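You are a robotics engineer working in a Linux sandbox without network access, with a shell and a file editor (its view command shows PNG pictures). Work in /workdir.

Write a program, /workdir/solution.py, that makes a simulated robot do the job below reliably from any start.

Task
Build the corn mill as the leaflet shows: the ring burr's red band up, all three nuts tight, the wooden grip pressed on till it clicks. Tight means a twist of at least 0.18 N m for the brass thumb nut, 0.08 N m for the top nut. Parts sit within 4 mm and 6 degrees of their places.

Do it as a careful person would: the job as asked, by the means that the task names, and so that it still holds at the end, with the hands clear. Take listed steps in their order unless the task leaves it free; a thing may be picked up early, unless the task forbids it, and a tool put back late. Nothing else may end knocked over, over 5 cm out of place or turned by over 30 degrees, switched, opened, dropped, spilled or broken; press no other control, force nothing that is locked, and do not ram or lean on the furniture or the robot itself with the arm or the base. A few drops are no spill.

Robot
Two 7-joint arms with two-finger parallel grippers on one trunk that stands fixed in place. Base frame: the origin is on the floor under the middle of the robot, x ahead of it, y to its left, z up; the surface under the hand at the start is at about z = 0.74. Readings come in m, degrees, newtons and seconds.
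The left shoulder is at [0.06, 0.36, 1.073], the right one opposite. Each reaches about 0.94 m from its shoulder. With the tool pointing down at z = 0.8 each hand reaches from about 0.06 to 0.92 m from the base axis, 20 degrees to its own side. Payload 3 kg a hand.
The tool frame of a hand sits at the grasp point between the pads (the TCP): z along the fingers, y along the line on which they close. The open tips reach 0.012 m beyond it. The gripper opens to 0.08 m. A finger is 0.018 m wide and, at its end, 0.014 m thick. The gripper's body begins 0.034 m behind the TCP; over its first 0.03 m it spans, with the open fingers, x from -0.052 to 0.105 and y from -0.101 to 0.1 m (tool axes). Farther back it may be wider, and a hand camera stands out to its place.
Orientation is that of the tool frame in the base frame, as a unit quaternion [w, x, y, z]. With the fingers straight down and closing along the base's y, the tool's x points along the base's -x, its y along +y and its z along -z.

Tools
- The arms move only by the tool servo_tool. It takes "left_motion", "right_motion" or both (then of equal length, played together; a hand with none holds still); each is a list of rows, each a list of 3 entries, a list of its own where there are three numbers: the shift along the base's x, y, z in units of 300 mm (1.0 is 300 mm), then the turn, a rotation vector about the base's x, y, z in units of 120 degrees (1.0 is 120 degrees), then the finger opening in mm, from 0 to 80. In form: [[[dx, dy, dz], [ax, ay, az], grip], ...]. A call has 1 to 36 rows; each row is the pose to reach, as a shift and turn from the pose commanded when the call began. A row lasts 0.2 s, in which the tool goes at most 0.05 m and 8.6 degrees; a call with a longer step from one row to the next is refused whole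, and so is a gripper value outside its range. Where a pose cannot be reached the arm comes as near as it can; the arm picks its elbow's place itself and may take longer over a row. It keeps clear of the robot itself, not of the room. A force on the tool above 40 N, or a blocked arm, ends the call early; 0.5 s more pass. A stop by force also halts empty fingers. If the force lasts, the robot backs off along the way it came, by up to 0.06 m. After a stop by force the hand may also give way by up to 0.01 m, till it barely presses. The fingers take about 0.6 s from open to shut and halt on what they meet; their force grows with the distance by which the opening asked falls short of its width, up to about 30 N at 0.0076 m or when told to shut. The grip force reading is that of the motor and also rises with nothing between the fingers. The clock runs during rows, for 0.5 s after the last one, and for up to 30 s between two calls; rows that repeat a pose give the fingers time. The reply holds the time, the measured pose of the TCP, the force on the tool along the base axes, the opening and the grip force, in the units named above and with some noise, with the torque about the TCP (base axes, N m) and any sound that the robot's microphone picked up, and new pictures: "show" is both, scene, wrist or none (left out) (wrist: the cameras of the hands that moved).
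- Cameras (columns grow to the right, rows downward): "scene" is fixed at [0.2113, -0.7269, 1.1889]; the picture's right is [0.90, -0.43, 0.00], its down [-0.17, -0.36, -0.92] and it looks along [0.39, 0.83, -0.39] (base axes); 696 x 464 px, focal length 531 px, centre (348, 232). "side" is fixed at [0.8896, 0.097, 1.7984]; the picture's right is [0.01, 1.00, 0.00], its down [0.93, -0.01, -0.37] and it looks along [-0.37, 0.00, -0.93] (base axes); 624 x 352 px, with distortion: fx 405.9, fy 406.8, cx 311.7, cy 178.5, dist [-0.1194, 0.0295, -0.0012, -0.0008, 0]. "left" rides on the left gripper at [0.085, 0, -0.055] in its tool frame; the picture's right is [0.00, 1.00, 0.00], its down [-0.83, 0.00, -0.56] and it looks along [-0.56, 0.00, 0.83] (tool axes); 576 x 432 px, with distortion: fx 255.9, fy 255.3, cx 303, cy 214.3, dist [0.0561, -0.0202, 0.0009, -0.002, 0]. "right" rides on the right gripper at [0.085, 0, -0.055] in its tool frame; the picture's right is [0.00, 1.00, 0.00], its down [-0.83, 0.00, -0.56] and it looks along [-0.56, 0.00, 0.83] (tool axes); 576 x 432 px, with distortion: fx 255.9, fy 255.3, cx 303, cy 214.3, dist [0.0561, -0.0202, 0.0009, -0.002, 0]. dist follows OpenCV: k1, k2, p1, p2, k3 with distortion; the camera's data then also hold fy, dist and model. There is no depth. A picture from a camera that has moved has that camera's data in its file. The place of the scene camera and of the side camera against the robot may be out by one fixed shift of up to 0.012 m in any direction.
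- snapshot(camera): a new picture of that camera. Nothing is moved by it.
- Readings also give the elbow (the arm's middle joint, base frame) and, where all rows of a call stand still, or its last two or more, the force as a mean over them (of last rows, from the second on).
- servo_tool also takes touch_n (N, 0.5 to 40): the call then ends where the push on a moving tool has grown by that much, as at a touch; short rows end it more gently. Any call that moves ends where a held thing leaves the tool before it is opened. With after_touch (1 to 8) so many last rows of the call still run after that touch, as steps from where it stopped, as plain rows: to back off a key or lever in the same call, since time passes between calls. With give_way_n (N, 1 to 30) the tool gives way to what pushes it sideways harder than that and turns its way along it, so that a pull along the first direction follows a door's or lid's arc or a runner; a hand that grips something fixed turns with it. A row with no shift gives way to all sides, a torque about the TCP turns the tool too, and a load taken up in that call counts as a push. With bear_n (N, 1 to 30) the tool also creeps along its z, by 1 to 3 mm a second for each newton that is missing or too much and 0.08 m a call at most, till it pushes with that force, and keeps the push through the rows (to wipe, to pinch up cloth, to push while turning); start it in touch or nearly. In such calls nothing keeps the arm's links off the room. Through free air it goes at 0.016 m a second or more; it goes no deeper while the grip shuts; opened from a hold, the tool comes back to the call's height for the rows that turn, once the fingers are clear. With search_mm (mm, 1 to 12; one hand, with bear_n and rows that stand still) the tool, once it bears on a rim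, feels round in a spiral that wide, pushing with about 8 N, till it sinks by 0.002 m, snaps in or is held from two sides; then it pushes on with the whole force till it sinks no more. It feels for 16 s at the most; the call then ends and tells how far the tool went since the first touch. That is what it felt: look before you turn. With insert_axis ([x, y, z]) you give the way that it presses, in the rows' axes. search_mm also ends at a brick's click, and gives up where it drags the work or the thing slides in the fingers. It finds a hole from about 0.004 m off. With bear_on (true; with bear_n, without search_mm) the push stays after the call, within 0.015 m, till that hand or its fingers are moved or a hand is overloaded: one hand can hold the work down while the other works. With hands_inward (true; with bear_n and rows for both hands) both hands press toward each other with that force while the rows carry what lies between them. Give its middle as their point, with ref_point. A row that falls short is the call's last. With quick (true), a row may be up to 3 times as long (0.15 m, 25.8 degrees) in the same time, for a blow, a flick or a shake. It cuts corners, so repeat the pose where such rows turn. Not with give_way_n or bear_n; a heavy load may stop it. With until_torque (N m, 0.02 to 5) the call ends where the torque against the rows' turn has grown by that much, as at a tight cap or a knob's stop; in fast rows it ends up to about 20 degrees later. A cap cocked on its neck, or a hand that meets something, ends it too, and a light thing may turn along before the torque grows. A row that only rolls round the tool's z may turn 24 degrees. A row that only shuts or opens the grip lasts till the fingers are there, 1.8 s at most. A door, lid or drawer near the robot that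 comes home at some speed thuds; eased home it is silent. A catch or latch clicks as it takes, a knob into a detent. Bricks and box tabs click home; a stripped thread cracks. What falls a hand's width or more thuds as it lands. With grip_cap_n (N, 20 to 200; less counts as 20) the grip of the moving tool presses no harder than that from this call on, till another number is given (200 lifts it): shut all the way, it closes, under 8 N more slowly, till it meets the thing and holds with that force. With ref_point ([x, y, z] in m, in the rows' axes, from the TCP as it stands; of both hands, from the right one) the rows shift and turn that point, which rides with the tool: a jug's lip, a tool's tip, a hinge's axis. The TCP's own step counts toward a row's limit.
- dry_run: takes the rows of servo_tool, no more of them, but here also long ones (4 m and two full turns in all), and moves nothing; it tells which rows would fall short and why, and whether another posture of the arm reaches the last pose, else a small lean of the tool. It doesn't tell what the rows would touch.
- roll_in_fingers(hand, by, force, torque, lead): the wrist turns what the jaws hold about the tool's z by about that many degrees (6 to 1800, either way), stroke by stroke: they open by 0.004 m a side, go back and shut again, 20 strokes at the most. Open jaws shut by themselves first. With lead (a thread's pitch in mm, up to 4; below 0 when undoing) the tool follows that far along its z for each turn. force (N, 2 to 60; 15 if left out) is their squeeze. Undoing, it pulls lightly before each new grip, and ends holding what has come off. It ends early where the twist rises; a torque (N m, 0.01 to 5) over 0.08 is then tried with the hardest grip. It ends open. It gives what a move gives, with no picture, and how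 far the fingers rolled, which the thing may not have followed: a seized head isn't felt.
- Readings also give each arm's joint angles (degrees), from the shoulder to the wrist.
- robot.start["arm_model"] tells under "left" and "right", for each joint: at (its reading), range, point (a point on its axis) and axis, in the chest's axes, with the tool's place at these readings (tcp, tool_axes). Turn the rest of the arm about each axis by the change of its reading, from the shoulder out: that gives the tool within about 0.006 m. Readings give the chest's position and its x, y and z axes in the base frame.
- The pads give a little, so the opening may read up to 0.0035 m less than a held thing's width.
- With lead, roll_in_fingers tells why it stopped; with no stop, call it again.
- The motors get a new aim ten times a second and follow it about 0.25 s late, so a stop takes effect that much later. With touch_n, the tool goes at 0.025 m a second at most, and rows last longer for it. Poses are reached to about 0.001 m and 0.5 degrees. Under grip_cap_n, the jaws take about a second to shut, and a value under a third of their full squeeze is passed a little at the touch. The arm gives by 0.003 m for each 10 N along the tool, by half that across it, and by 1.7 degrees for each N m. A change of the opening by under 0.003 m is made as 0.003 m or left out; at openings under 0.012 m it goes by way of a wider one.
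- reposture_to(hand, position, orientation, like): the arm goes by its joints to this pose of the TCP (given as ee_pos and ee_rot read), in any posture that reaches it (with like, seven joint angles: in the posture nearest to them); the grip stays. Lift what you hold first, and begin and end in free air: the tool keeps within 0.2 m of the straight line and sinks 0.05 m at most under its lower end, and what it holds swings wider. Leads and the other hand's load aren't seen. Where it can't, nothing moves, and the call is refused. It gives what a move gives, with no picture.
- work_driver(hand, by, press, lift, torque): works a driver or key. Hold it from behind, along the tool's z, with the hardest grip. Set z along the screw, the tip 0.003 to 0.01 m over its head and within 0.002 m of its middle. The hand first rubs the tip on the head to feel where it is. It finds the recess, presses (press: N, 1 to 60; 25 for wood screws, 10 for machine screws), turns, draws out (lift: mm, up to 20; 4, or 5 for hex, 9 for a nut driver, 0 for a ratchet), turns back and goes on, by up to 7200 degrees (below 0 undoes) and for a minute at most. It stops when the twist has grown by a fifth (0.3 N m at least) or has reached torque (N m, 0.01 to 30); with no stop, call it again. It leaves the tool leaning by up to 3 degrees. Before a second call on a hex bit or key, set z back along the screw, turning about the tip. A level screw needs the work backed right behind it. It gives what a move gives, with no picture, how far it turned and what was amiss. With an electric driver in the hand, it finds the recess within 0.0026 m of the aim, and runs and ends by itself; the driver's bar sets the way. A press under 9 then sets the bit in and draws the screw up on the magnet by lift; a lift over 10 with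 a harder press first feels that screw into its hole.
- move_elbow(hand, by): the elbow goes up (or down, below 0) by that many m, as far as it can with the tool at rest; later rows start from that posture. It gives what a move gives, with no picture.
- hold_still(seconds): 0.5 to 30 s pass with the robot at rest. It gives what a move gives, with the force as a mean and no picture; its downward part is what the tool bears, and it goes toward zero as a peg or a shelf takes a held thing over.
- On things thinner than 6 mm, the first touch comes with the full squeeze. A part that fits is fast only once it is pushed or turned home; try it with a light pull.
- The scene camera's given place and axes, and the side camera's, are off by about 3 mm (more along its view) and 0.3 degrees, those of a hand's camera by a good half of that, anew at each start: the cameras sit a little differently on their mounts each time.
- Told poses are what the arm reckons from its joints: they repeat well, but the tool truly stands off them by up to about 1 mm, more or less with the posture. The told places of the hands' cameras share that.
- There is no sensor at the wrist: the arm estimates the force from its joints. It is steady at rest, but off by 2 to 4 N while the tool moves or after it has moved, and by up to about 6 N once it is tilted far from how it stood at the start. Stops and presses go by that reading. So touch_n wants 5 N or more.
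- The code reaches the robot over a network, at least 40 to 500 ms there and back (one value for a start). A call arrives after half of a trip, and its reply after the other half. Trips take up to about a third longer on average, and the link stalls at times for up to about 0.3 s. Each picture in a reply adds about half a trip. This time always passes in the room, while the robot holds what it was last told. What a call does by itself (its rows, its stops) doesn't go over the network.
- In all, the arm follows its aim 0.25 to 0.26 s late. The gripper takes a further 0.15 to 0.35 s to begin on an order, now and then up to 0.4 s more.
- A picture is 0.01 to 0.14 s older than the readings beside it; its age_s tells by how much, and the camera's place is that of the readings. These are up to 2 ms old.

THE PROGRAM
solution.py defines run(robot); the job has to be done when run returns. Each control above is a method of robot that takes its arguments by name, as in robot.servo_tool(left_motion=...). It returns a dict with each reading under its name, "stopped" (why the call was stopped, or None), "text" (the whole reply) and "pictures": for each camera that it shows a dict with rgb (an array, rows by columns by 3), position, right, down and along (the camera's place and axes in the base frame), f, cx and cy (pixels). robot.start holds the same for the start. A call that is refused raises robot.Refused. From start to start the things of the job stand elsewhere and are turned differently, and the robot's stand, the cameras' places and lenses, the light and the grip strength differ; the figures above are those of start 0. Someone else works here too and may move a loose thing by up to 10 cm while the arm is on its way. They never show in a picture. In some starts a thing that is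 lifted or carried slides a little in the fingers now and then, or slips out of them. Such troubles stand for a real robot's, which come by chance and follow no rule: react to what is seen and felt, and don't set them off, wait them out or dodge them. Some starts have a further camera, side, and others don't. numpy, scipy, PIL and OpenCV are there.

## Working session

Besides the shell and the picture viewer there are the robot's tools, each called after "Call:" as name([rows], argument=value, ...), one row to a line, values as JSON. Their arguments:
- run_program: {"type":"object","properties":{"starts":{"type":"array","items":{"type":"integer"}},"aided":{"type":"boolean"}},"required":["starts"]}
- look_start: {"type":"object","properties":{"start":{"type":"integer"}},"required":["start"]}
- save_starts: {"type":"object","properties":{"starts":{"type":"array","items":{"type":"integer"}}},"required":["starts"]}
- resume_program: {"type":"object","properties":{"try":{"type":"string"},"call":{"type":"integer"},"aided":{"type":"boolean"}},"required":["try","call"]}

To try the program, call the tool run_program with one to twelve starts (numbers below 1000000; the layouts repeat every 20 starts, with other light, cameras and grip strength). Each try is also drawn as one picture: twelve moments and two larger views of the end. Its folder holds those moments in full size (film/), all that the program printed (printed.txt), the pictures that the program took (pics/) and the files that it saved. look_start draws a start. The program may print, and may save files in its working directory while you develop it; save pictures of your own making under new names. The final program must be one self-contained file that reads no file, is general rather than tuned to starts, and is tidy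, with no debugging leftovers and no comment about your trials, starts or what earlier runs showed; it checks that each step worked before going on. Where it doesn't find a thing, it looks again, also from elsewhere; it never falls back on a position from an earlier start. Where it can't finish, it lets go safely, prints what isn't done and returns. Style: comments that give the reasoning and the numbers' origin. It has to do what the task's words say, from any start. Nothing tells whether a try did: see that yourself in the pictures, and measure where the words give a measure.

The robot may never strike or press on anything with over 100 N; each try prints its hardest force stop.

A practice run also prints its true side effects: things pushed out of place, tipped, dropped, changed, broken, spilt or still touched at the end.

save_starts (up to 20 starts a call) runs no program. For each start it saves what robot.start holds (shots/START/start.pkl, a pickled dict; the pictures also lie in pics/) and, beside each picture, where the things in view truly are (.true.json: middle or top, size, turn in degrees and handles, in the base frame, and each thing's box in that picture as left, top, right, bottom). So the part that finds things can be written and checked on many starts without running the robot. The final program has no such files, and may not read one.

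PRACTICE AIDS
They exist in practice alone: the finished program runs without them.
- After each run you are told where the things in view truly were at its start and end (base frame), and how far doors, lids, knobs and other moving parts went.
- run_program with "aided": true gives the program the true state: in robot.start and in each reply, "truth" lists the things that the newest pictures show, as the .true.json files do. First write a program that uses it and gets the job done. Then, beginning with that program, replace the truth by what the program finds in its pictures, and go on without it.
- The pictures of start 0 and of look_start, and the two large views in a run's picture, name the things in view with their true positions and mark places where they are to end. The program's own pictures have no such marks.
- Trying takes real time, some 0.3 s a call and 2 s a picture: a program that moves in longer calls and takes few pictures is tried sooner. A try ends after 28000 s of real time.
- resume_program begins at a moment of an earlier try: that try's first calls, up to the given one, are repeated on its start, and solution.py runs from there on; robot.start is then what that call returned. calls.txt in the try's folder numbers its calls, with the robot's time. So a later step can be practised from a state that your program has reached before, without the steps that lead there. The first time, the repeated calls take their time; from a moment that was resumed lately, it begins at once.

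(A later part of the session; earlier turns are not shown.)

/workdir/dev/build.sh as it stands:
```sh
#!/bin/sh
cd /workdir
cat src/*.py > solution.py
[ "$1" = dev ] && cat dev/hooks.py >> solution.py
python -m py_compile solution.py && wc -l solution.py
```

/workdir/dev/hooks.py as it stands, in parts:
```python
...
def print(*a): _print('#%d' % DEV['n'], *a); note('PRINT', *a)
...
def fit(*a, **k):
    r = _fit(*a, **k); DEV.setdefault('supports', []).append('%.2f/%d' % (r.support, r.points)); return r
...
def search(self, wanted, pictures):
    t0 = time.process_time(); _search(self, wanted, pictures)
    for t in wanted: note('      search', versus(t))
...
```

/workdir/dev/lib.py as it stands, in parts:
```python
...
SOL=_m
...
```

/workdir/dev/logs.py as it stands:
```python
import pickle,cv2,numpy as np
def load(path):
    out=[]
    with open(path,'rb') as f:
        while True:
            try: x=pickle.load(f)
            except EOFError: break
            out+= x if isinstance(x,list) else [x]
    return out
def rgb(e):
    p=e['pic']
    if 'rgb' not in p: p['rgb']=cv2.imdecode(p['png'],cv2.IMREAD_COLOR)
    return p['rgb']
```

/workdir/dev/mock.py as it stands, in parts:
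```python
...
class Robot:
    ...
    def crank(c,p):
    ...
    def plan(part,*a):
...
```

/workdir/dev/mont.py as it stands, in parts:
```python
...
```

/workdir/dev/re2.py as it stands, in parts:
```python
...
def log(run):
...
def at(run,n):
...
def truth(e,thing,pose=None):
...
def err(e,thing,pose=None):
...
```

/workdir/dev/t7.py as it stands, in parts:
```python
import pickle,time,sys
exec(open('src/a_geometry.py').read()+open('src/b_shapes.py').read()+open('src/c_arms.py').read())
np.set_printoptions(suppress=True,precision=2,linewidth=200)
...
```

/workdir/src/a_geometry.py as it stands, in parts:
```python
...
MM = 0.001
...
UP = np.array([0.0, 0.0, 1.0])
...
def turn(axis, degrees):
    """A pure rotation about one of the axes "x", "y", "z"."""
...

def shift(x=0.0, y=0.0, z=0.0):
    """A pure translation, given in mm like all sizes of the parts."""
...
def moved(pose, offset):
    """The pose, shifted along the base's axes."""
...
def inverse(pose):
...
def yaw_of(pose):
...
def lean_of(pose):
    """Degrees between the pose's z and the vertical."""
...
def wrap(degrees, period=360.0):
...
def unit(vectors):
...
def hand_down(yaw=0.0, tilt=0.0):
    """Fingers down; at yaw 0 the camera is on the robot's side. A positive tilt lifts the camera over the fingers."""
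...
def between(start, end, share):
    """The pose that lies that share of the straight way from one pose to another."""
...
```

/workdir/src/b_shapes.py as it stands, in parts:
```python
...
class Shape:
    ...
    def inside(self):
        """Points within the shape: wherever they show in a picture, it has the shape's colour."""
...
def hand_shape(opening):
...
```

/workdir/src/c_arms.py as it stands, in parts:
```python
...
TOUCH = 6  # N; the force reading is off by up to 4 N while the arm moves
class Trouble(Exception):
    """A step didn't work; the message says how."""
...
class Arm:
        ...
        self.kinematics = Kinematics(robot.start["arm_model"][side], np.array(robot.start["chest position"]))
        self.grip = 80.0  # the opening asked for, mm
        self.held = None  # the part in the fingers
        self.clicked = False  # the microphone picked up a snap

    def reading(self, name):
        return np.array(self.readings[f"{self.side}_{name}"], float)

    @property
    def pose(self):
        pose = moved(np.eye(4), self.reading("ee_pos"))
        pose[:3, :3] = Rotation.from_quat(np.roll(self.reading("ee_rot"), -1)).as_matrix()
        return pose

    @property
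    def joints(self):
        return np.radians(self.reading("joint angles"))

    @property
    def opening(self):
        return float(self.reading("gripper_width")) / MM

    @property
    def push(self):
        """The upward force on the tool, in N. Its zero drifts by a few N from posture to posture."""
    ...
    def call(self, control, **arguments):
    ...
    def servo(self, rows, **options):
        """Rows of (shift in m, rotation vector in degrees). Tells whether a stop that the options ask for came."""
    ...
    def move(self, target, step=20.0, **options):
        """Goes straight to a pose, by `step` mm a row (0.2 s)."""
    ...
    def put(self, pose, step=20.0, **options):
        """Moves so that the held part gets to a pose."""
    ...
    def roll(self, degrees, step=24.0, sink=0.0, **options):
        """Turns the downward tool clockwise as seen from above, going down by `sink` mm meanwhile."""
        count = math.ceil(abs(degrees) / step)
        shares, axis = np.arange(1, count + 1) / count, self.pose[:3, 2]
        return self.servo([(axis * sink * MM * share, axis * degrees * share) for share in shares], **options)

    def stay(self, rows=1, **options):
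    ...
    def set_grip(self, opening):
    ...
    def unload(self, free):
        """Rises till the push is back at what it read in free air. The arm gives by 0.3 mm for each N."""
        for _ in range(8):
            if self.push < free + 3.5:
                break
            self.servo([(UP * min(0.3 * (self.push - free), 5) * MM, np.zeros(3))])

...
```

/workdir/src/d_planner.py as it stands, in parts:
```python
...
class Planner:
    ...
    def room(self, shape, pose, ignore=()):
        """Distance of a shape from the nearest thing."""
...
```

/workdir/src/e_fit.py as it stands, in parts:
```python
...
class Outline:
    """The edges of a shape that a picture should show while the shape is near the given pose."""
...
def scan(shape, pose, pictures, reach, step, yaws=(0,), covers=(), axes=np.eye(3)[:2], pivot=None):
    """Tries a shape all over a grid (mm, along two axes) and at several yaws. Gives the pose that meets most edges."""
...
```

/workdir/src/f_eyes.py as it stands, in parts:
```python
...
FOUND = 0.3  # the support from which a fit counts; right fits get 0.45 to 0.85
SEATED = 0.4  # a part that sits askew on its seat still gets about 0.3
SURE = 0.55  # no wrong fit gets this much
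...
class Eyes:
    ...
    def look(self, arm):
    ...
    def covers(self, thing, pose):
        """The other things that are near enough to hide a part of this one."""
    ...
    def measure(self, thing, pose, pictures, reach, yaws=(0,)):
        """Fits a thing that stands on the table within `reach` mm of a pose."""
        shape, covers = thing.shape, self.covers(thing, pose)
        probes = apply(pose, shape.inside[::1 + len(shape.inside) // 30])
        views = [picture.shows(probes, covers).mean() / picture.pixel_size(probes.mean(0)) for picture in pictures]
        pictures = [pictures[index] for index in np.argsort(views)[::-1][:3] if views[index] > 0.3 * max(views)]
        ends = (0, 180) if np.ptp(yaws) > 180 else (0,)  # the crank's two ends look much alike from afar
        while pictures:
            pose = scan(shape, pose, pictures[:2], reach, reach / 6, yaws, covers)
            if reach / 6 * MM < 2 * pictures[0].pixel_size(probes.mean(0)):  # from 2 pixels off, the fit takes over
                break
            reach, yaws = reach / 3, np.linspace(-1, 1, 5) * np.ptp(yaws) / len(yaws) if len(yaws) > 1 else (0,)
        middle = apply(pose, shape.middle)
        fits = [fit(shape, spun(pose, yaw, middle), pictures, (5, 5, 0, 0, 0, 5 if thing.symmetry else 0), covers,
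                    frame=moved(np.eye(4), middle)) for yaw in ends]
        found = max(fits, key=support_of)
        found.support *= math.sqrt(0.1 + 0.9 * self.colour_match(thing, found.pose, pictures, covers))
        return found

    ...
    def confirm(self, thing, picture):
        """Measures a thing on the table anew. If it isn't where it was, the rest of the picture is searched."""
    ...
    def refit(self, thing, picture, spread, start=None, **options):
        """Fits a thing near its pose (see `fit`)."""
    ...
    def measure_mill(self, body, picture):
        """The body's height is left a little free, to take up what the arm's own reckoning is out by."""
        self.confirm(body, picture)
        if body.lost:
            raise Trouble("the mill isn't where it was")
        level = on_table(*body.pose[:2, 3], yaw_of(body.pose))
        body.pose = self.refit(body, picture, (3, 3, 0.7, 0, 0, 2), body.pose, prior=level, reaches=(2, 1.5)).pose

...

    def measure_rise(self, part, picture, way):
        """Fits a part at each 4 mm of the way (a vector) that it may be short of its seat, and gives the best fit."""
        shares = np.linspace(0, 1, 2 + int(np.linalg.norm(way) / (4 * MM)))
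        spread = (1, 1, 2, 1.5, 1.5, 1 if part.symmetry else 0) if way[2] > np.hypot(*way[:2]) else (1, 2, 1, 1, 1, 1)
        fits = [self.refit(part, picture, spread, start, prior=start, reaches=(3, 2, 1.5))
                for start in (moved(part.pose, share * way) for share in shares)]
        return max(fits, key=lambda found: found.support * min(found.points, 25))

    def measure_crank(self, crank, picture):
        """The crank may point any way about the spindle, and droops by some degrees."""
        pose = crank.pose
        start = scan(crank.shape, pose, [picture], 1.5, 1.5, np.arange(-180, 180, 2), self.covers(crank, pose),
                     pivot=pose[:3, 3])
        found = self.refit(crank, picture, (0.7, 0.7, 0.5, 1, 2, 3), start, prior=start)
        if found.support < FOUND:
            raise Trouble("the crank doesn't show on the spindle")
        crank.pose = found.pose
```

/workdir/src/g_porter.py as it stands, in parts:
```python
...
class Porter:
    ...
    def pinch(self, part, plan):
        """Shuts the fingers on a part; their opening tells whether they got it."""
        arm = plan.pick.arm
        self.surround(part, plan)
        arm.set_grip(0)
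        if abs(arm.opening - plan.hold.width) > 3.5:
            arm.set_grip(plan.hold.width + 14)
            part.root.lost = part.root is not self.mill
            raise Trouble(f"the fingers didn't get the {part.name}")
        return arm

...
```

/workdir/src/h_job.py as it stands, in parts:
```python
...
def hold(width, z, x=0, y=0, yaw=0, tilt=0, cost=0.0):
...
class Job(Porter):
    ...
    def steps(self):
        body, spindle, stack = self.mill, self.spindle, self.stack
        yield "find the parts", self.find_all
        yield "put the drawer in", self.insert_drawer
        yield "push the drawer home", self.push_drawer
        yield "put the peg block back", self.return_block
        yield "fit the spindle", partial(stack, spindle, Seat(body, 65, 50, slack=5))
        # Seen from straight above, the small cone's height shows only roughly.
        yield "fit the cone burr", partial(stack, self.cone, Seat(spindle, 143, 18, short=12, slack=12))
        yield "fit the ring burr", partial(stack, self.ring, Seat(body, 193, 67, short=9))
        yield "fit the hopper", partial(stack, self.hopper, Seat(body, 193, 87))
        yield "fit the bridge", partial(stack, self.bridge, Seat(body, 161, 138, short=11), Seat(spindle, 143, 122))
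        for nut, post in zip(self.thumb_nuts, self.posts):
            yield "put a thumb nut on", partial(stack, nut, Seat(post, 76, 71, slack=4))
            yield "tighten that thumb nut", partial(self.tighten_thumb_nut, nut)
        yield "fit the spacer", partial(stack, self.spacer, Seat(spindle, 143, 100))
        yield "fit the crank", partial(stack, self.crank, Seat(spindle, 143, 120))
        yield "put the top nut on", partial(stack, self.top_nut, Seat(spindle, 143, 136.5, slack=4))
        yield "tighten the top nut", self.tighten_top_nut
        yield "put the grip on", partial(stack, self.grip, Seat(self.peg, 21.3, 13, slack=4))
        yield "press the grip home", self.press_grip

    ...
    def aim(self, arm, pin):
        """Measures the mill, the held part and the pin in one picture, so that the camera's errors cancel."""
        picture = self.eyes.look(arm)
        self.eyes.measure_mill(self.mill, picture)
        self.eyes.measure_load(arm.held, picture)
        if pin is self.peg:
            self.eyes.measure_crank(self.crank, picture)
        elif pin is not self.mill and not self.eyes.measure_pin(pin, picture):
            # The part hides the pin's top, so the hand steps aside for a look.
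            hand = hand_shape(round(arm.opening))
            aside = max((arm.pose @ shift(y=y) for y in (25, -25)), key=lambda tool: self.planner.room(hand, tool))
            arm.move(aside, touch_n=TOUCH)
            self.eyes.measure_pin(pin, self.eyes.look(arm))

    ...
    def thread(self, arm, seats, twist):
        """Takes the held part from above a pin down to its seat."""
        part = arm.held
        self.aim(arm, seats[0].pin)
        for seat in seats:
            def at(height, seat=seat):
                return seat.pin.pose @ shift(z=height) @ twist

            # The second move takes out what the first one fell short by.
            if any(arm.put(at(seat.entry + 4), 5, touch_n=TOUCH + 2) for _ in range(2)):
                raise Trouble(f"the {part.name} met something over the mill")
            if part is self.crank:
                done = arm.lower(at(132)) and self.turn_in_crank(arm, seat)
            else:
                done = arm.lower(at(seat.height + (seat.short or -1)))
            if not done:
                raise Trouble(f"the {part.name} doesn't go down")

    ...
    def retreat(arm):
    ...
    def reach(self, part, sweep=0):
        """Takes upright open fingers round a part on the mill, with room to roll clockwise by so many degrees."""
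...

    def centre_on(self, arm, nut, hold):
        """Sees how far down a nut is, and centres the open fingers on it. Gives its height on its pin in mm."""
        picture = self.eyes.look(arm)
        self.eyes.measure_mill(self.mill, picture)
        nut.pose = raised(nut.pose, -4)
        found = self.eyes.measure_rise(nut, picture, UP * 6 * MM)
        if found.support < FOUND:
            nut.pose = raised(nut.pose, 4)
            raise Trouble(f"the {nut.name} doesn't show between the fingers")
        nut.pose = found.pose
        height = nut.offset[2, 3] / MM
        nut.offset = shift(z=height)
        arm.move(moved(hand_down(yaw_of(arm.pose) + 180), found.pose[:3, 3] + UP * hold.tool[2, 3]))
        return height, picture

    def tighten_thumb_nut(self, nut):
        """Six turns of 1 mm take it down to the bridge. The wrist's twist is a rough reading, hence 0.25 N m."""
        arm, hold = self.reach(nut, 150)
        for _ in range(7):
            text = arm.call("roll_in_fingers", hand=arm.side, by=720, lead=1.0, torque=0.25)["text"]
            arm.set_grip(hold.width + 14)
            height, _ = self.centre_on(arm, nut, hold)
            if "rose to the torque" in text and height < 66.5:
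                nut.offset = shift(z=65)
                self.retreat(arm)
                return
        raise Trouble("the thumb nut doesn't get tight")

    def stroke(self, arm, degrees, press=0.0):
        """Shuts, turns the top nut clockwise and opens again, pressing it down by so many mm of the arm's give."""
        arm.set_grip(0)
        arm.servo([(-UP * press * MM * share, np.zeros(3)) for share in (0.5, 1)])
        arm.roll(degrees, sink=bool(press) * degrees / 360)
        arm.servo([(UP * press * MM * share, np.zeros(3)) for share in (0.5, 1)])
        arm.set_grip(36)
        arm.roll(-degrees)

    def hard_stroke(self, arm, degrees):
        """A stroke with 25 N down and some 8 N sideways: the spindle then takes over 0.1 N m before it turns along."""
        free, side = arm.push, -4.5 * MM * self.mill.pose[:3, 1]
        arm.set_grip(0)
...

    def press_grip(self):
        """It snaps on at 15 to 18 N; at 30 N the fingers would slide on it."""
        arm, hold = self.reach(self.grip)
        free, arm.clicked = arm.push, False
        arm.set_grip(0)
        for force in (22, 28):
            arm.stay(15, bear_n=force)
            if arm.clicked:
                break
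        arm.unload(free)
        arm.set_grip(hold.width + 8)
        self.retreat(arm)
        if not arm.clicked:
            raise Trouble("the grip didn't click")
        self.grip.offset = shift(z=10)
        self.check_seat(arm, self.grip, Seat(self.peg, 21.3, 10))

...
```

```bash
cd /workdir && cat dev/lib.py && cat > dev/t11.py <<'E'
from re2 import *
for run in ('019_start229','019_start225'):
    out=[]
    for n,e in log(run).items():
        if not any(k in e['where'] for k in ('centre_on','aim','check_seat','reach','drawer')): continue
        J,arm,P,e=at(run,n); b=J.mill
        if b.lost: continue
        k=len(Outline(P,b.shape,b.pose,J.eyes.covers(b,b.pose)))
        f=J.eyes.measure(b,b.pose,[P],9,np.degrees(np.linspace(-4,4,5)*MM/b.shape.radius))
        out.append((k,n,e['where'][-40:],round(f.support,2),err(e,b,f.pose).round(1)))
    out.sort(key=lambda o:o[0]); print(run,len(out))
    for o in out[:9]: print(o)
    print('low support'); 
    for o in sorted(out,key=lambda o:o[3])[:6]: print(o)
    print('largest err')
    for o in sorted(out,key=lambda o:-np.nan_to_num(np.linalg.norm(o[4])))[:5]: print(o)
E
cd dev && time python t11.py
```

```text
import sys,glob,types,pickle,os
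sys.path.insert(0,'/workdir/dev')
_m=types.ModuleType('sol'); sys.modules['sol']=_m
for _f in sorted(glob.glob('/workdir/src/*.py')):
    exec(compile(open(_f).read(),_f,'exec'),_m.__dict__)
globals().update({k:v for k,v in _m.__dict__.items() if not k.startswith('__')})
SOL=_m
from logs import load,rgb
from mont import mont,crop
np.set_printoptions(suppress=True,precision=2,linewidth=200)
SHAPES = {'mill body': BODY, 'meal drawer': DRAWER, 'spindle': SPINDLE, 'cone burr': CONE, 'ring burr': RING, 'copper hopper': HOPPER, 'bridge': BRIDGE,
          'brass thumb nut': THUMB_NUT, 'spacer': SPACER, 'crank': CRANK, 'top nut': TOP_NUT, 'wooden grip': GRIP, 'peg block': PEG_BLOCK, 'mill leaflet': LEAFLET}
OFFSET = {'mill body': shift(0, 22.5), 'meal drawer': shift(0, -33), 'crank': shift(-38), 'mill leaflet': shift(0, -96.5)}
def true_pose(t):
    return moved(turn('z', t['yaw']), [*t['centre'][:2], t['foot_top_z'][0]]) @ OFFSET.get(t['name'], np.eye(4))
STARTS=[101,103,111,124,135,147,157,169,178,199]
NOMINAL=np.eye(4); NOMINAL[:3,:3]=np.array([[0,1,0],[-0.827,0,-0.5623],[-0.5623,0,0.827]]).T; NOMINAL[:3,:3]=Rotation.from_matrix(NOMINAL[:3,:3]).as_matrix(); NOMINAL[:3,3]=[0.085,0,-0.055]
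def told(p):
    T=np.eye(4); T[:3,:3]=Rotation.from_matrix(np.array([p['right'],p['down'],p['along']]).T).as_matrix(); T[:3,3]=p['position']; return T
def pic(e,mount=None,held=True):
    rgb(e); p=e['pic']
    if e['hand'] not in('left','right'): return Picture(p,told(p))
    cov=[(finger_shape(round(e['w'])),e['pose'])]
    if held and e['held']: cov.append((SHAPES[e['held']],e['pose']@e['in_hand']))
    return Picture(p,e['pose']@(NOMINAL if mount is None else mount),cov)
def overlay(P,items,z=3,box=None,gain=1.0):
    """items: (shape,pose,covers)"""
    os_=[(Outline(P,s,T,c,4),T) for s,T,c in items]
    if box is None:
        px=np.vstack([o.draw(T)[0] for o,T in os_ if len(o)]); c=(px.min(0)+px.max(0))/2; r=(px.max(0)-px.min(0)).max()/2+6
    else: c,r=np.array(box[:2]),box[2]
    if z>40: z=z/(2*r)
    im=crop(np.clip(P.rgb*gain,0,255).astype(np.uint8),c[0],c[1],r,z)
    for o,T in os_:
        if not len(o): continue
        px,n=o.draw(T); off,cl=o.find(T,2)
        for p,a,b in zip(px,off,cl):
            q=((p-(c-r))*z+(z-1)/2)
            cv2.circle(im,tuple(np.rint(q*16).astype(int)),18,(0,255,0) if b>0.4 and abs(a)<0.7 else (255,0,255),-1,cv2.LINE_AA,4)
    return im
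019_start229 86
(34, 45, 'insert_drawer>fetch>take>look', 0.0, array([-1.8, -0.9,  0. ]))
(115, 249, 'tighten_thumb_nut>reach>surround>look', 0.9, array([-0.6,  0.6, -0. ]))
(119, 235, 'stack>thread>aim>look', 0.88, array([-1. ,  0.7,  0.1]))
(129, 242, 'stack>check_seat>look', 0.88, array([-1.3,  0.5, -0.1]))
(130, 246, 'tighten_thumb_nut>reach>surround>look', 0.86, array([-1. ,  0.3, -0.1]))
(151, 391, 'stack>check_seat>look', 0.78, array([0.2, 0.6, 0.3]))
(154, 381, 'stack>thread>aim>look', 0.77, array([-0.1,  0.3, -0. ]))
(168, 179, 'stack>thread>aim>look', 0.69, array([-0.6,  0.1,  0.1]))
(208, 40, 'rt_drawer>fetch>take>pinch>surround>look', 0.63, array([-0.1, -6.4,  0. ]))
low support
(34, 45, 'insert_drawer>fetch>take>look', 0.0, array([-1.8, -0.9,  0. ]))
(258, 506, 'ten_top_nut>crank_follows>centre_on>look', 0.48, array([-1.1, -0.8, -0.1]))
(417, 32, '_drawer>fetch>clear>set_aside>slide>look', 0.5, array([ 1.6, -2.5,  0. ]))
(553, 21, 'lear>set_aside>slide>pinch>surround>look', 0.52, array([ 0.5, -0.9,  0. ]))
(550, 24, 'lear>set_aside>slide>pinch>surround>look', 0.53, array([ 1. , -1.1,  0. ]))
(326, 528, 'ten_top_nut>crank_follows>centre_on>look', 0.54, array([-0.9, -0.6, -0. ]))
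largest err
(208, 40, 'rt_drawer>fetch>take>pinch>surround>look', 0.63, array([-0.1, -6.4,  0. ]))
(417, 32, '_drawer>fetch>clear>set_aside>slide>look', 0.5, array([ 1.6, -2.5,  0. ]))
(34, 45, 'insert_drawer>fetch>take>look', 0.0, array([-1.8, -0.9,  0. ]))
(261, 424, 'tighten_top_nut>reach>surround>look', 0.69, array([-1.6, -0.9, -0. ]))
(319, 354, 'stack>thread>aim>look', 0.7, array([-1.6, -0.7,  0. ]))
019_start225 85
(19, 324, 'tighten_thumb_nut>centre_on>look', 0.0, array([-0.3,  2.3,  0.1]))
(90, 309, 'tighten_thumb_nut>centre_on>look', 0.85, array([ 0.2, -0. , -0.3]))
(93, 314, 'tighten_thumb_nut>centre_on>look', 0.84, array([ 0.1, -0. , -0.1]))
(109, 289, 'stack>thread>aim>look', 0.82, array([0.3, 0.5, 0.1]))
(124, 303, 'tighten_thumb_nut>reach>surround>look', 0.79, array([ 0.1,  0.6, -0.2]))
(133, 34, 'insert_drawer>fetch>take>look', 0.5, array([-0.1, -3.4,  0. ]))
(137, 346, 'tighten_thumb_nut>centre_on>look', 0.75, array([ 0.3, -0. , -0.2]))
(138, 300, 'tighten_thumb_nut>reach>surround>look', 0.79, array([-0.1,  0.5, -0.3]))
(141, 296, 'stack>check_seat>look', 0.86, array([ 0.2,  0. , -0.2]))
low support
(19, 324, 'tighten_thumb_nut>centre_on>look', 0.0, array([-0.3,  2.3,  0.1]))
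(133, 34, 'insert_drawer>fetch>take>look', 0.5, array([-0.1, -3.4,  0. ]))
(262, 707, 'ten_top_nut>crank_follows>centre_on>look', 0.53, array([-0.2,  0.4,  0.3]))
(384, 537, 'ten_top_nut>crank_follows>centre_on>look', 0.53, array([ 0.7, -0.2, -0.1]))
(249, 26, 'rt_drawer>fetch>take>pinch>surround>look', 0.54, array([ 1.9,  0.2, -0. ]))
(473, 340, 'tighten_thumb_nut>reach>surround>look', 0.55, array([ 1.1, -0.2, -0.1]))
largest err
(133, 34, 'insert_drawer>fetch>take>look', 0.5, array([-0.1, -3.4,  0. ]))
(19, 324, 'tighten_thumb_nut>centre_on>look', 0.0, array([-0.3,  2.3,  0.1]))
(435, 319, 'tighten_thumb_nut>centre_on>look', 0.62, array([-0.3,  2.3, -0.1]))
(432, 269, 'tighten_thumb_nut>centre_on>look', 0.59, array([ 0.4, -2. , -0.3]))
(453, 259, 'tighten_thumb_nut>centre_on>look', 0.6, array([ 0.7, -1.8, -0.3]))
real	1m43.798s
user	1m37.535s
sys	0m7.558s
```

```bash
cd /workdir && python - <<'E'
import re
def sub(path, old, new):
    s=open(path).read(); assert s.count(old)==1,(path,old,s.count(old)); open(path,'w').write(s.replace(old,new))
f='src/f_eyes.py'
sub(f,'''        """The body's height is left a little free, to take up what the arm's own reckoning is out by."""
        self.confirm(body, picture)
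''','''        """The body's height is left a little free, to take up what the arm's own reckoning is out by."""
        if len(Outline(picture, body.shape, body.pose, self.covers(body, body.pose))) < 70:
            return  # from close by, the hopper may hide nearly all of it
        self.confirm(body, picture)
''')
sub(f,"shape.inside[::1 + len(shape.inside) // 30]","shape.inside[::1 + len(shape.inside) // 150]")
s=open(f).read(); i=s.index('    def measure_rise')
s=s[:i]+'''    def measure_rise(self, part, picture, way):
        """Seeks a part all along the way (a vector) that it may be short of its seat, and gives the best fit."""
        pose, fits = part.pose, []
        axes = unit(np.array([way, np.cross(way, pose[:3, 3] - picture.eye)]))
        spread = (1, 1, 2, 1.5, 1.5, 1 if part.symmetry else 0) if way[2] > np.hypot(*way[:2]) else (1, 2, 1, 1, 1, 1)
        for share in np.linspace(0, 1, 2 + int(np.linalg.norm(way) / (7 * MM))):
            start = moved(pose, share * way)
            start = scan(part.shape, start, [picture], 4, 1, covers=self.covers(part, pose), axes=axes)
            fits.append(self.refit(part, picture, spread, start, prior=start, reaches=(3, 2, 1.5)))
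            if fits[-1].support > SURE and fits[-1].points > 25:
                break
        return max(fits, key=lambda found: found.support * min(found.points, 25))

    def measure_crank(self, crank, picture):
        """Tells whether the crank shows. It may point any way about the spindle, and droops by some degrees."""
        pose = moved(turn("y", 3.5), crank.pose[:3, 3])
        covers = self.covers(crank, pose)
        start = scan(crank.shape, pose, [picture], 1.5, 1.5, np.arange(0, 360, 2), covers, pivot=pose[:3, 3])
        found = self.refit(crank, picture, (0.7, 0.7, 0.5, 1, 1, 3), start, prior=start)
        # Its hub alone, with some 40 points, fits whichever way it points.
        shows = found.support > SEATED and found.points > 100
        if shows:
            crank.pose = found.pose
        return shows
'''
open(f,'w').write(s)
sub('src/g_porter.py',"if abs(arm.opening - plan.hold.width) > 3.5:","if not -5 < arm.opening - plan.hold.width < 3:  # the pads give by up to 3.5 mm")
E
cat > dev/t12.py <<'E'
from re2 import *
for run in ('019_start229','019_start225'):
    for n,e in log(run).items():
        if not 'crank_follows' in e['where']: continue
        J,arm,P,e=at(run,n)
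        J.eyes.measure_mill(J.mill,P)
        nut=J.top_nut; nut.offset=shift(z=min(max(nut.offset[2,3]/MM,130),136)-2)
        J.crank.offset=shift(z=120)@turn('y',4)
        t0=time.time(); f=J.eyes.measure_rise(nut,P,UP*4*MM); nut.pose=f.pose
        keep=[]; of=SOL.fit
        def ff(*a,**k): r=of(*a,**k); keep.append(r); return r
        SOL.fit=ff; ok=J.eyes.measure_crank(J.crank,P); SOL.fit=of
        t=truth(e,J.crank); c=keep[-1]
        print(n,'nut %.2f/%d'%(f.support,f.points),err(e,nut).round(1),'crank',ok,'%.2f/%d'%(c.support,c.points),'dyaw %.1f'%wrap(yaw_of(c.pose)-t['yaw']) if t else None,'lean %.1f'%lean_of(c.pose),'rel %.0f'%wrap(t['yaw']-yaw_of(arm.pose)) if t else '','%.1fs'%(time.time()-t0))
E
cd dev && time python t12.py
```

```text
434 nut 0.69/142 [-0.2 -0.5  0.2] crank True 0.58/344 dyaw -0.1 lean 3.7 rel -14 0.9s
443 nut 0.64/143 [0.3 0.1 0.5] crank True 0.63/338 dyaw -0.1 lean 3.8 rel -14 1.0s
452 nut 0.71/140 [0.1 0.  0. ] crank True 0.62/336 dyaw 0.7 lean 3.6 rel -15 1.0s
461 nut 0.69/144 [-0.5 -0.4  0.4] crank True 0.63/341 dyaw -0.0 lean 3.9 rel -15 1.0s
470 nut 0.69/143 [-0.7 -0.2  0.8] crank True 0.63/339 dyaw 0.1 lean 3.8 rel -15 1.0s
479 nut 0.67/142 [-0.4 -0.5  0.1] crank True 0.63/345 dyaw -0.1 lean 3.9 rel -15 1.0s
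488 nut 0.66/142 [-0.7  0.5  0.4] crank True 0.66/342 dyaw -0.4 lean 3.8 rel -15 1.0s
497 nut 0.61/141 [0.4 0.3 0.6] crank True 0.65/338 dyaw -0.5 lean 3.8 rel -16 1.0s
506 nut 0.59/141 [ 0.1  0.2 -0.2] crank True 0.73/349 dyaw -0.6 lean 3.4 rel -34 0.9s
515 nut 0.65/143 [-0.5 -0.4  1.3] crank True 0.62/225 dyaw -0.3 lean 3.1 rel 98 0.9s
528 nut 0.67/148 [0.9 0.2 0.8] crank True 0.73/374 dyaw 0.1 lean 3.2 rel 16 1.0s
541 nut 0.61/150 [-0.3  0.3  1.3] crank True 0.65/292 dyaw -0.1 lean 3.7 rel -73 1.1s
562 nut 0.60/135 [0.3 0.4 1.4] crank False 0.28/99 dyaw -64.8 lean 3.6 rel -133 1.0s
571 nut 0.63/130 [-1.1  0.1  0.4] crank True 0.69/324 dyaw -0.3 lean 3.5 rel -12 0.9s
589 nut 0.62/135 [0.1 0.5 0.7] crank True 0.59/207 dyaw 0.7 lean 3.4 rel 103 0.9s
602 nut 0.58/139 [-0.7 -0.3  0.2] crank True 0.75/349 dyaw 0.0 lean 3.3 rel 29 0.9s
615 nut 0.63/142 [-0.   0.   0.5] crank True 0.70/300 dyaw -0.8 lean 3.8 rel -63 0.6s
624 nut 0.63/135 [0.6 0.9 1.2] crank False 0.73/99 dyaw 0.5 lean 2.9 rel -178 0.6s
645 nut 0.64/142 [-0.   0.3  1. ] crank True 0.54/183 dyaw -0.1 lean 3.0 rel 109 0.6s
654 nut 0.63/141 [-0.3 -0.6  0.7] crank False 0.69/76 dyaw -0.5 lean 3.3 rel -129 0.6s
668 nut 0.62/147 [-0.5 -0.1  0.2] crank False 0.75/48 dyaw 0.2 lean 3.3 rel 144 0.6s
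681 nut 0.54/148 [ 0.1 -0.2  0.8] crank True 0.61/349 dyaw 0.7 lean 3.5 rel 58 0.6s
700 nut 0.62/142 [-0.5 -0.4  1.4] crank False 0.33/79 dyaw -9.8 lean 3.4 rel 165 0.8s
722 nut 0.64/137 [ 0.5  0.3 -0.1] crank False 0.35/79 dyaw 20.3 lean 3.6 rel 136 0.9s
741 nut 0.65/137 [ 0.7  0.8 -0.1] crank True 0.80/134 dyaw -0.3 lean 3.1 rel -119 0.6s
763 nut 0.63/143 [-0.4  0.5 -0. ] crank True 0.62/110 dyaw -0.0 lean 3.2 rel 166 0.6s
444 nut 0.58/133 [ 0.4 -0.1  0.3] crank True 0.63/279 dyaw -1.5 lean 3.4 rel 76 0.5s
453 nut 0.61/134 [ 0.8 -0.2  0.7] crank True 0.64/275 dyaw -1.2 lean 3.7 rel 76 0.7s
462 nut 0.61/135 [ 0.8 -0.1 -0.3] crank True 0.66/280 dyaw -0.7 lean 3.5 rel 75 0.6s
471 nut 0.62/135 [ 0.1 -0.4  0.2] crank True 0.54/287 dyaw -0.7 lean 3.5 rel 75 0.6s
492 nut 0.57/136 [-0.3 -0.4  0.5] crank True 0.65/213 dyaw 0.6 lean 3.6 rel -105 0.6s
501 nut 0.61/135 [-0.2 -0.5  0.9] crank True 0.64/209 dyaw 0.3 lean 3.6 rel -105 0.5s
510 nut 0.51/138 [ 0.6 -0.2  0.5] crank True 0.66/203 dyaw 0.0 lean 3.9 rel -106 0.6s
519 nut 0.51/137 [-0.3  0.2  0.8] crank True 0.65/189 dyaw 0.5 lean 3.5 rel -106 0.6s
528 nut 0.50/138 [ 0.9 -0.   0. ] crank True 0.70/106 dyaw 0.0 lean 3.1 rel -121 0.6s
537 nut 0.54/139 [-0.1 -0.5 -0.3] crank True 0.58/336 dyaw -0.4 lean 3.0 rel 17 0.6s
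550 nut 0.48/146 [1.4 0.  1.6] crank True 0.64/305 dyaw -0.7 lean 3.1 rel -61 0.6s
563 nut 0.51/141 [1.7 0.  1.8] crank False 0.59/82 dyaw -0.4 lean 3.2 rel -149 0.6s
576 nut 0.58/140 [1.4 0.5 1.8] crank False 0.41/52 dyaw 23.2 lean 3.6 rel 123 0.6s
594 nut 0.61/135 [ 0.1 -0.3  1. ] crank False 0.61/65 dyaw -0.7 lean 3.2 rel -130 0.5s
607 nut 0.48/143 [1.8 0.9 2.5] crank False 0.68/47 dyaw -0.8 lean 3.5 rel 142 0.7s
620 nut 0.45/142 [1.1 0.9 1.8] crank True 0.68/317 dyaw 0.9 lean 4.0 rel 54 0.9s
641 nut 0.54/132 [1.3 0.4 0.3] crank True 0.63/292 dyaw -0.3 lean 3.2 rel 4 0.8s
650 nut 0.64/137 [-0.2 -0.5  0.1] crank False 0.54/46 dyaw 8.0 lean 3.7 rel 125 0.8s
663 nut 0.55/138 [ 1.9 -0.2  0.3] crank True 0.76/362 dyaw -0.2 lean 3.7 rel 34 0.7s
675 nut 0.48/140 [ 1.9 -0.1  0.3] crank True 0.60/328 dyaw -0.0 lean 3.7 rel -56 0.8s
694 nut 0.62/136 [-0.1 -0.4  0.1] crank True 0.71/323 dyaw 0.5 lean 3.3 rel 53 0.7s
707 nut 0.64/141 [0.8 0.  0.8] crank True 0.73/347 dyaw -0.4 lean 3.3 rel -30 0.6s
729 nut 0.55/139 [ 0.9 -0.3  0.5] crank True 0.63/271 dyaw -0.5 lean 3.3 rel -75 0.6s
748 nut 0.55/136 [-0.5 -0.4  0.6] crank True 0.72/323 dyaw 0.2 lean 3.3 rel 46 0.7s
770 nut 0.56/134 [-0.2  0.3  1.2] crank True 0.61/322 dyaw 0.5 lean 3.2 rel -15 0.6s
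real	1m16.294s
user	1m13.126s
sys	0m4.234s
```

```bash
cd /workdir && python - <<'E'
def sub(path, old, new):
    s=open(path).read(); assert s.count(old)==1,(path,old,s.count(old)); open(path,'w').write(s.replace(old,new))
f='src/h_job.py'
s=open(f).read()
i=s.index('    def centre_on'); j=s.index('    def press_grip')
s=s[:i]+'''    def centre_on(self, arm, nut, hold):
        """Sees how far down a nut is, and centres the open fingers on it. Gives its height on its pin in mm."""
        picture = self.eyes.look(arm)
        self.eyes.measure_mill(self.mill, picture)
        found = self.eyes.measure_rise(nut, picture, -UP * 4 * MM)
        if found.support < FOUND:
            raise Trouble(f"the {nut.name} doesn't show between the fingers")
        nut.offset = shift(z=(inverse(nut.base.pose) @ found.pose)[2, 3] / MM)
        arm.move(moved(hand_down(yaw_of(arm.pose) + 180), found.pose[:3, 3] + UP * hold.tool[2, 3]))
        return nut.offset[2, 3] / MM

    def tighten_thumb_nut(self, nut):
        """Six turns of 1 mm take it down to the bridge. The wrist's twist is a rough reading, hence 0.25 N m."""
        arm, hold = self.reach(nut, 150)
        for _ in range(7):
            text = arm.call("roll_in_fingers", hand=arm.side, by=720, force=30, lead=1.0, torque=0.25)["text"]
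            arm.set_grip(hold.width + 14)
            slips_at = re.search(r"slip, at about ([\\d.]+)", text)
            firm = "rose to the torque" in text or slips_at and float(slips_at[1]) > 0.2
            if self.centre_on(arm, nut, hold) < 67.5 and firm:
                nut.offset = shift(z=65)
                self.retreat(arm)
                return
        raise Trouble("the thumb nut doesn't get tight")

    @staticmethod
    def stroke(arm, degrees, press=0.0):
        """Shuts, turns the top nut clockwise and opens again, pressing it down by so many mm of the arm's give."""
        arm.set_grip(0)
        arm.nudge(-UP * press)
        arm.roll(degrees, sink=bool(press) * degrees / 360)
        arm.nudge(UP * press)
        arm.set_grip(36)
        arm.roll(-degrees)

    def hard_stroke(self, arm):
        """A stroke of 50 degrees with 20 N down and 12 N toward the mill's front, where its base is longest.

        Either force brakes the spindle by about 0.004 N m a newton. The fingers close along the sideways push, as
        they couldn't hold both by friction. Tells the brake's twist.
        """
        front, pushed = -self.mill.pose[:3, 1], 0.0
        lead = (yaw_of(arm.pose) - yaw_of(self.mill.pose) - 25) % 180
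        arm.roll(lead)
        free = arm.force
        arm.set_grip(0)
        arm.stay(8, bear_n=20)
        for _ in range(4):
            missing = 12 + (arm.force - free) @ front
            if missing > 2:
                pushed += 0.35 * missing
                arm.nudge(front * 0.35 * missing, bear_n=20)
        arm.roll(50, 6, bear_n=20)
        brake = 0.004 * ((arm.force - free) @ (UP - front))
        arm.nudge(-front * pushed, bear_n=20)
        arm.unload(free[2])
        arm.set_grip(36)
        arm.roll(-lead - 50)
        return brake

    def crank_bearing(self, arm):
        """Degrees from the mill's x to the crank. The nut hides it when it points away, so the hand rolls to see."""
        for roll in (0, 120, 240):
            arm.roll(roll)
            shows = self.eyes.measure_crank(self.crank, self.eyes.look(arm))
            arm.roll(-roll)
            if shows:
                return yaw_of(inverse(self.mill.pose) @ self.crank.pose)
        raise Trouble("the crank doesn't show on the spindle")

    def tighten_top_nut(self):
        """The spindle turns freely, and the crank's hexagon slips under 0.08 N m; but pressed, the spindle is braked
        in its bearings. The nut is as tight as that brake is strong once it takes the crank along."""
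        nut = self.top_nut
        arm, hold = self.reach(nut, 240)
        height, bearing = self.centre_on(arm, nut, hold), self.crank_bearing(arm)
        for _ in range(12):  # six turns of 1 mm take it down to the crank, at 130 mm
            for _ in range(3 if height > 133.5 else 1):
                self.stroke(arm, 240, 3.5)
            height, before, bearing = self.centre_on(arm, nut, hold), bearing, self.crank_bearing(arm)
            if abs(wrap(bearing - before)) > 30 and height < 133.5:
                break
        proofs = 0
        for _ in range(7):
            brake = self.hard_stroke(arm)
            height, before, bearing = self.centre_on(arm, nut, hold), bearing, self.crank_bearing(arm)
            proofs += brake > 0.1 and wrap(before - bearing) > 20 and height < 133.5
            if proofs == 2:
                nut.offset = shift(z=130)
                return self.retreat(arm)
        raise Trouble("the top nut doesn't get tight")

    def point_crank(self):
        """Turned on by its nut, the crank goes back over the thumb nut, which bears it when the grip is pressed on."""
        arm, hold = self.reach(self.top_nut, 240)
        for _ in range(10):
            self.centre_on(arm, self.top_nut, hold)
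            bearing = self.crank_bearing(arm)
            if abs(bearing) < 4:
                self.top_nut.offset = shift(z=130)
                return self.retreat(arm)
            left = bearing % 360
            self.stroke(arm, min(240, left - 15 if left > 40 else left))
        raise Trouble("the crank doesn't stop over the thumb nut")

'''+s[j:]
open(f,'w').write(s)
sub(f,'''        yield "tighten the top nut", self.tighten_top_nut
''','''        yield "tighten the top nut", self.tighten_top_nut
        yield "point the crank along the bridge", self.point_crank
''')
sub(f,'''            # The part hides the pin's top, so the hand steps aside for a look.
            hand = hand_shape(round(arm.opening))
            aside = max((arm.pose @ shift(y=y) for y in (25, -25)), key=lambda tool: self.planner.room(hand, tool))
            arm.move(aside, touch_n=TOUCH)
''','''            # The part hides the pin's top. For a look, the hand steps aside with a bar, and back with a round part.
            hand, back = hand_shape(round(arm.opening)), unit(np.cross(UP, arm.pose[:3, 1]))
            steps = [arm.pose[:3, 1], -arm.pose[:3, 1]] if arm.held.symmetry else [-back]
            arm.move(max((moved(arm.pose, 25 * MM * step) for step in steps),
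                         key=lambda tool: self.planner.room(hand, tool)), touch_n=TOUCH)
''')
sub(f,'''            # The second move takes out what the first one fell short by.
            if any(arm.put(at(seat.entry + 4), 5, touch_n=TOUCH + 2) for _ in range(2)):
                raise Trouble(f"the {part.name} met something over the mill")
''','''            if arm.put(at(seat.entry + 4), 5, touch_n=TOUCH + 2):
                raise Trouble(f"the {part.name} met something over the mill")
            arm.put(between(part.pose, at(seat.entry + 4), 0.5))  # the joints stick a little, and then overshoot
''')
f='src/c_arms.py'
sub(f,'''    @property
    def push(self):
        """The upward force on the tool, in N. Its zero drifts by a few N from posture to posture."""
        return self.reading("contact_force")[2]
''','''    @property
    def force(self):
        """The force on the tool, in N. Its zero drifts by a few N from posture to posture."""
        return self.reading("contact_force")

    @property
    def push(self):
        return self.force[2]
''')
sub(f,'''        count = math.ceil(abs(degrees) / step)
        shares, axis = np.arange(1, count + 1) / count, self.pose[:3, 2]
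        return self.servo([(axis * sink * MM * share, axis * degrees * share) for share in shares], **options)
''','''        if count := math.ceil(abs(degrees) / step):
            shares, axis = np.arange(1, count + 1) / count, self.pose[:3, 2]
            self.servo([(axis * sink * MM * share, axis * degrees * share) for share in shares], **options)

    def nudge(self, offset, **options):
        """Shifts the arm's aim by a few mm, however far the tool follows."""
        if np.any(offset):
            self.servo([(offset * MM * share, np.zeros(3)) for share in (0.5, 1)], **options)
''')
sub(f,"self.servo([(UP * min(0.3 * (self.push - free), 5) * MM, np.zeros(3))])","self.nudge(UP * min(0.3 * (self.push - free), 5))")
E
python - <<'E'
import numpy as np
from scipy.spatial.transform import Rotation as R
M=R.from_euler('y',225,degrees=True).as_matrix(); print(M.T, np.cross([0,0,1],M[:,1]))
E
cd /workdir; grep -n "^417\|^ *417\| 417 " runs/019_start229/calls.txt | head; sed -n 415,421p runs/019_start229/calls.txt | cut -c1-200
```

```text
[[-0.70710678  0.          0.70710678]
 [ 0.          1.          0.        ]
 [-0.70710678  0.         -0.70710678]] [-1.  0.  0.]
417:417 1041.3 s snapshot
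415 1040.1 s servo_tool
416 1041.2 s hold_still
417 1041.3 s snapshot
418 1046.5 s servo_tool
419 1049.6 s reposture_to
420 1050.7 s hold_still
421 1050.8 s snapshot
```

```bash
cd /workdir && python - <<'E'
def sub(path, old, new):
    s=open(path).read(); assert s.count(old)==1,(path,old,s.count(old)); open(path,'w').write(s.replace(old,new))
f='src/h_job.py'
sub(f,'''            hand, back = hand_shape(round(arm.opening)), unit(np.cross(UP, arm.pose[:3, 1]))
            steps = [arm.pose[:3, 1], -arm.pose[:3, 1]] if arm.held.symmetry else [-back]
''','''            hand, side = hand_shape(round(arm.opening)), arm.pose[:3, 1]
            steps = [side, -side] if arm.held.symmetry else [np.cross(side, UP)]
''')
E
cat dev/last.txt; echo "019_start229 417" > dev/resume.txt; dev/build.sh dev
```

```text
2173 solution.py
cat: dev/last.txt: No such file or directory
```

Call:
resume_program(try="019_start229", call=417, aided=true)

```text
start 229: the program ran to its end; ended at 1370 s after 210 calls; force stops 0; side effects: none; picture: runs/020_start229/film.png
truly, at the start (base frame, m): mill body middle [0.47, 0.047, 0.82], turned 177.0 degrees; meal drawer middle [0.28, 0.145, 0.758], turned -28.0 degrees; spindle middle [0.419, 0.217, 0.818], turned -69.0 degrees; cone burr middle [0.412, 0.38, 0.754], turned 106.0 degrees; ring burr middle [0.594, 0.215, 0.754], turned 92.0 degrees; copper hopper middle [0.286, 0.385, 0.765], turned 136.0 degrees; bridge middle [0.47, -0.228, 0.746], turned 14.0 degrees; spacer middle [0.251, -0.141, 0.75], turned -58.0 degrees; crank middle [0.634, -0.247, 0.751], turned -104.0 degrees; brass thumb nut middle [0.561, -0.139, 0.747], turned 40.0 degrees; brass thumb nut middle [0.51, -0.105, 0.747], turned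 -56.0 degrees; top nut middle [0.371, -0.31, 0.75], turned 20.0 degrees; wooden grip middle [0.371, -0.409, 0.756], turned 28.0 degrees; mill leaflet middle [0.759, 0.042, 0.873], turned -91.0 degrees; peg block middle [0.419, 0.217, 0.75], turned -69.0 degrees
truly, at the end (base frame, m): mill body middle [0.469, 0.048, 0.82], turned 177.0 degrees; meal drawer middle [0.469, 0.05, 0.772], turned 178.0 degrees; spindle middle [0.468, 0.025, 0.862], turned -70.0 degrees; cone burr middle [0.468, 0.025, 0.823], turned -8.0 degrees; ring burr middle [0.467, 0.026, 0.821], turned 119.0 degrees; copper hopper middle [0.467, 0.026, 0.852], turned 63.0 degrees; bridge middle [0.468, 0.025, 0.884], turned -3.0 degrees; spacer middle [0.467, 0.024, 0.9], turned -145.0 degrees; crank middle [0.428, 0.025, 0.919], turned 179.0 degrees; brass thumb nut middle [0.532, 0.022, 0.897], turned -55.0 degrees; brass thumb nut middle [0.404, 0.028, 0.897], turned -151.0 degrees; top nut middle [0.467, 0.024, 0.931], turned -55.0 degrees; wooden grip middle [0.388, 0.025, 0.932], turned -96.0 degrees
#625 The mill is built.
```

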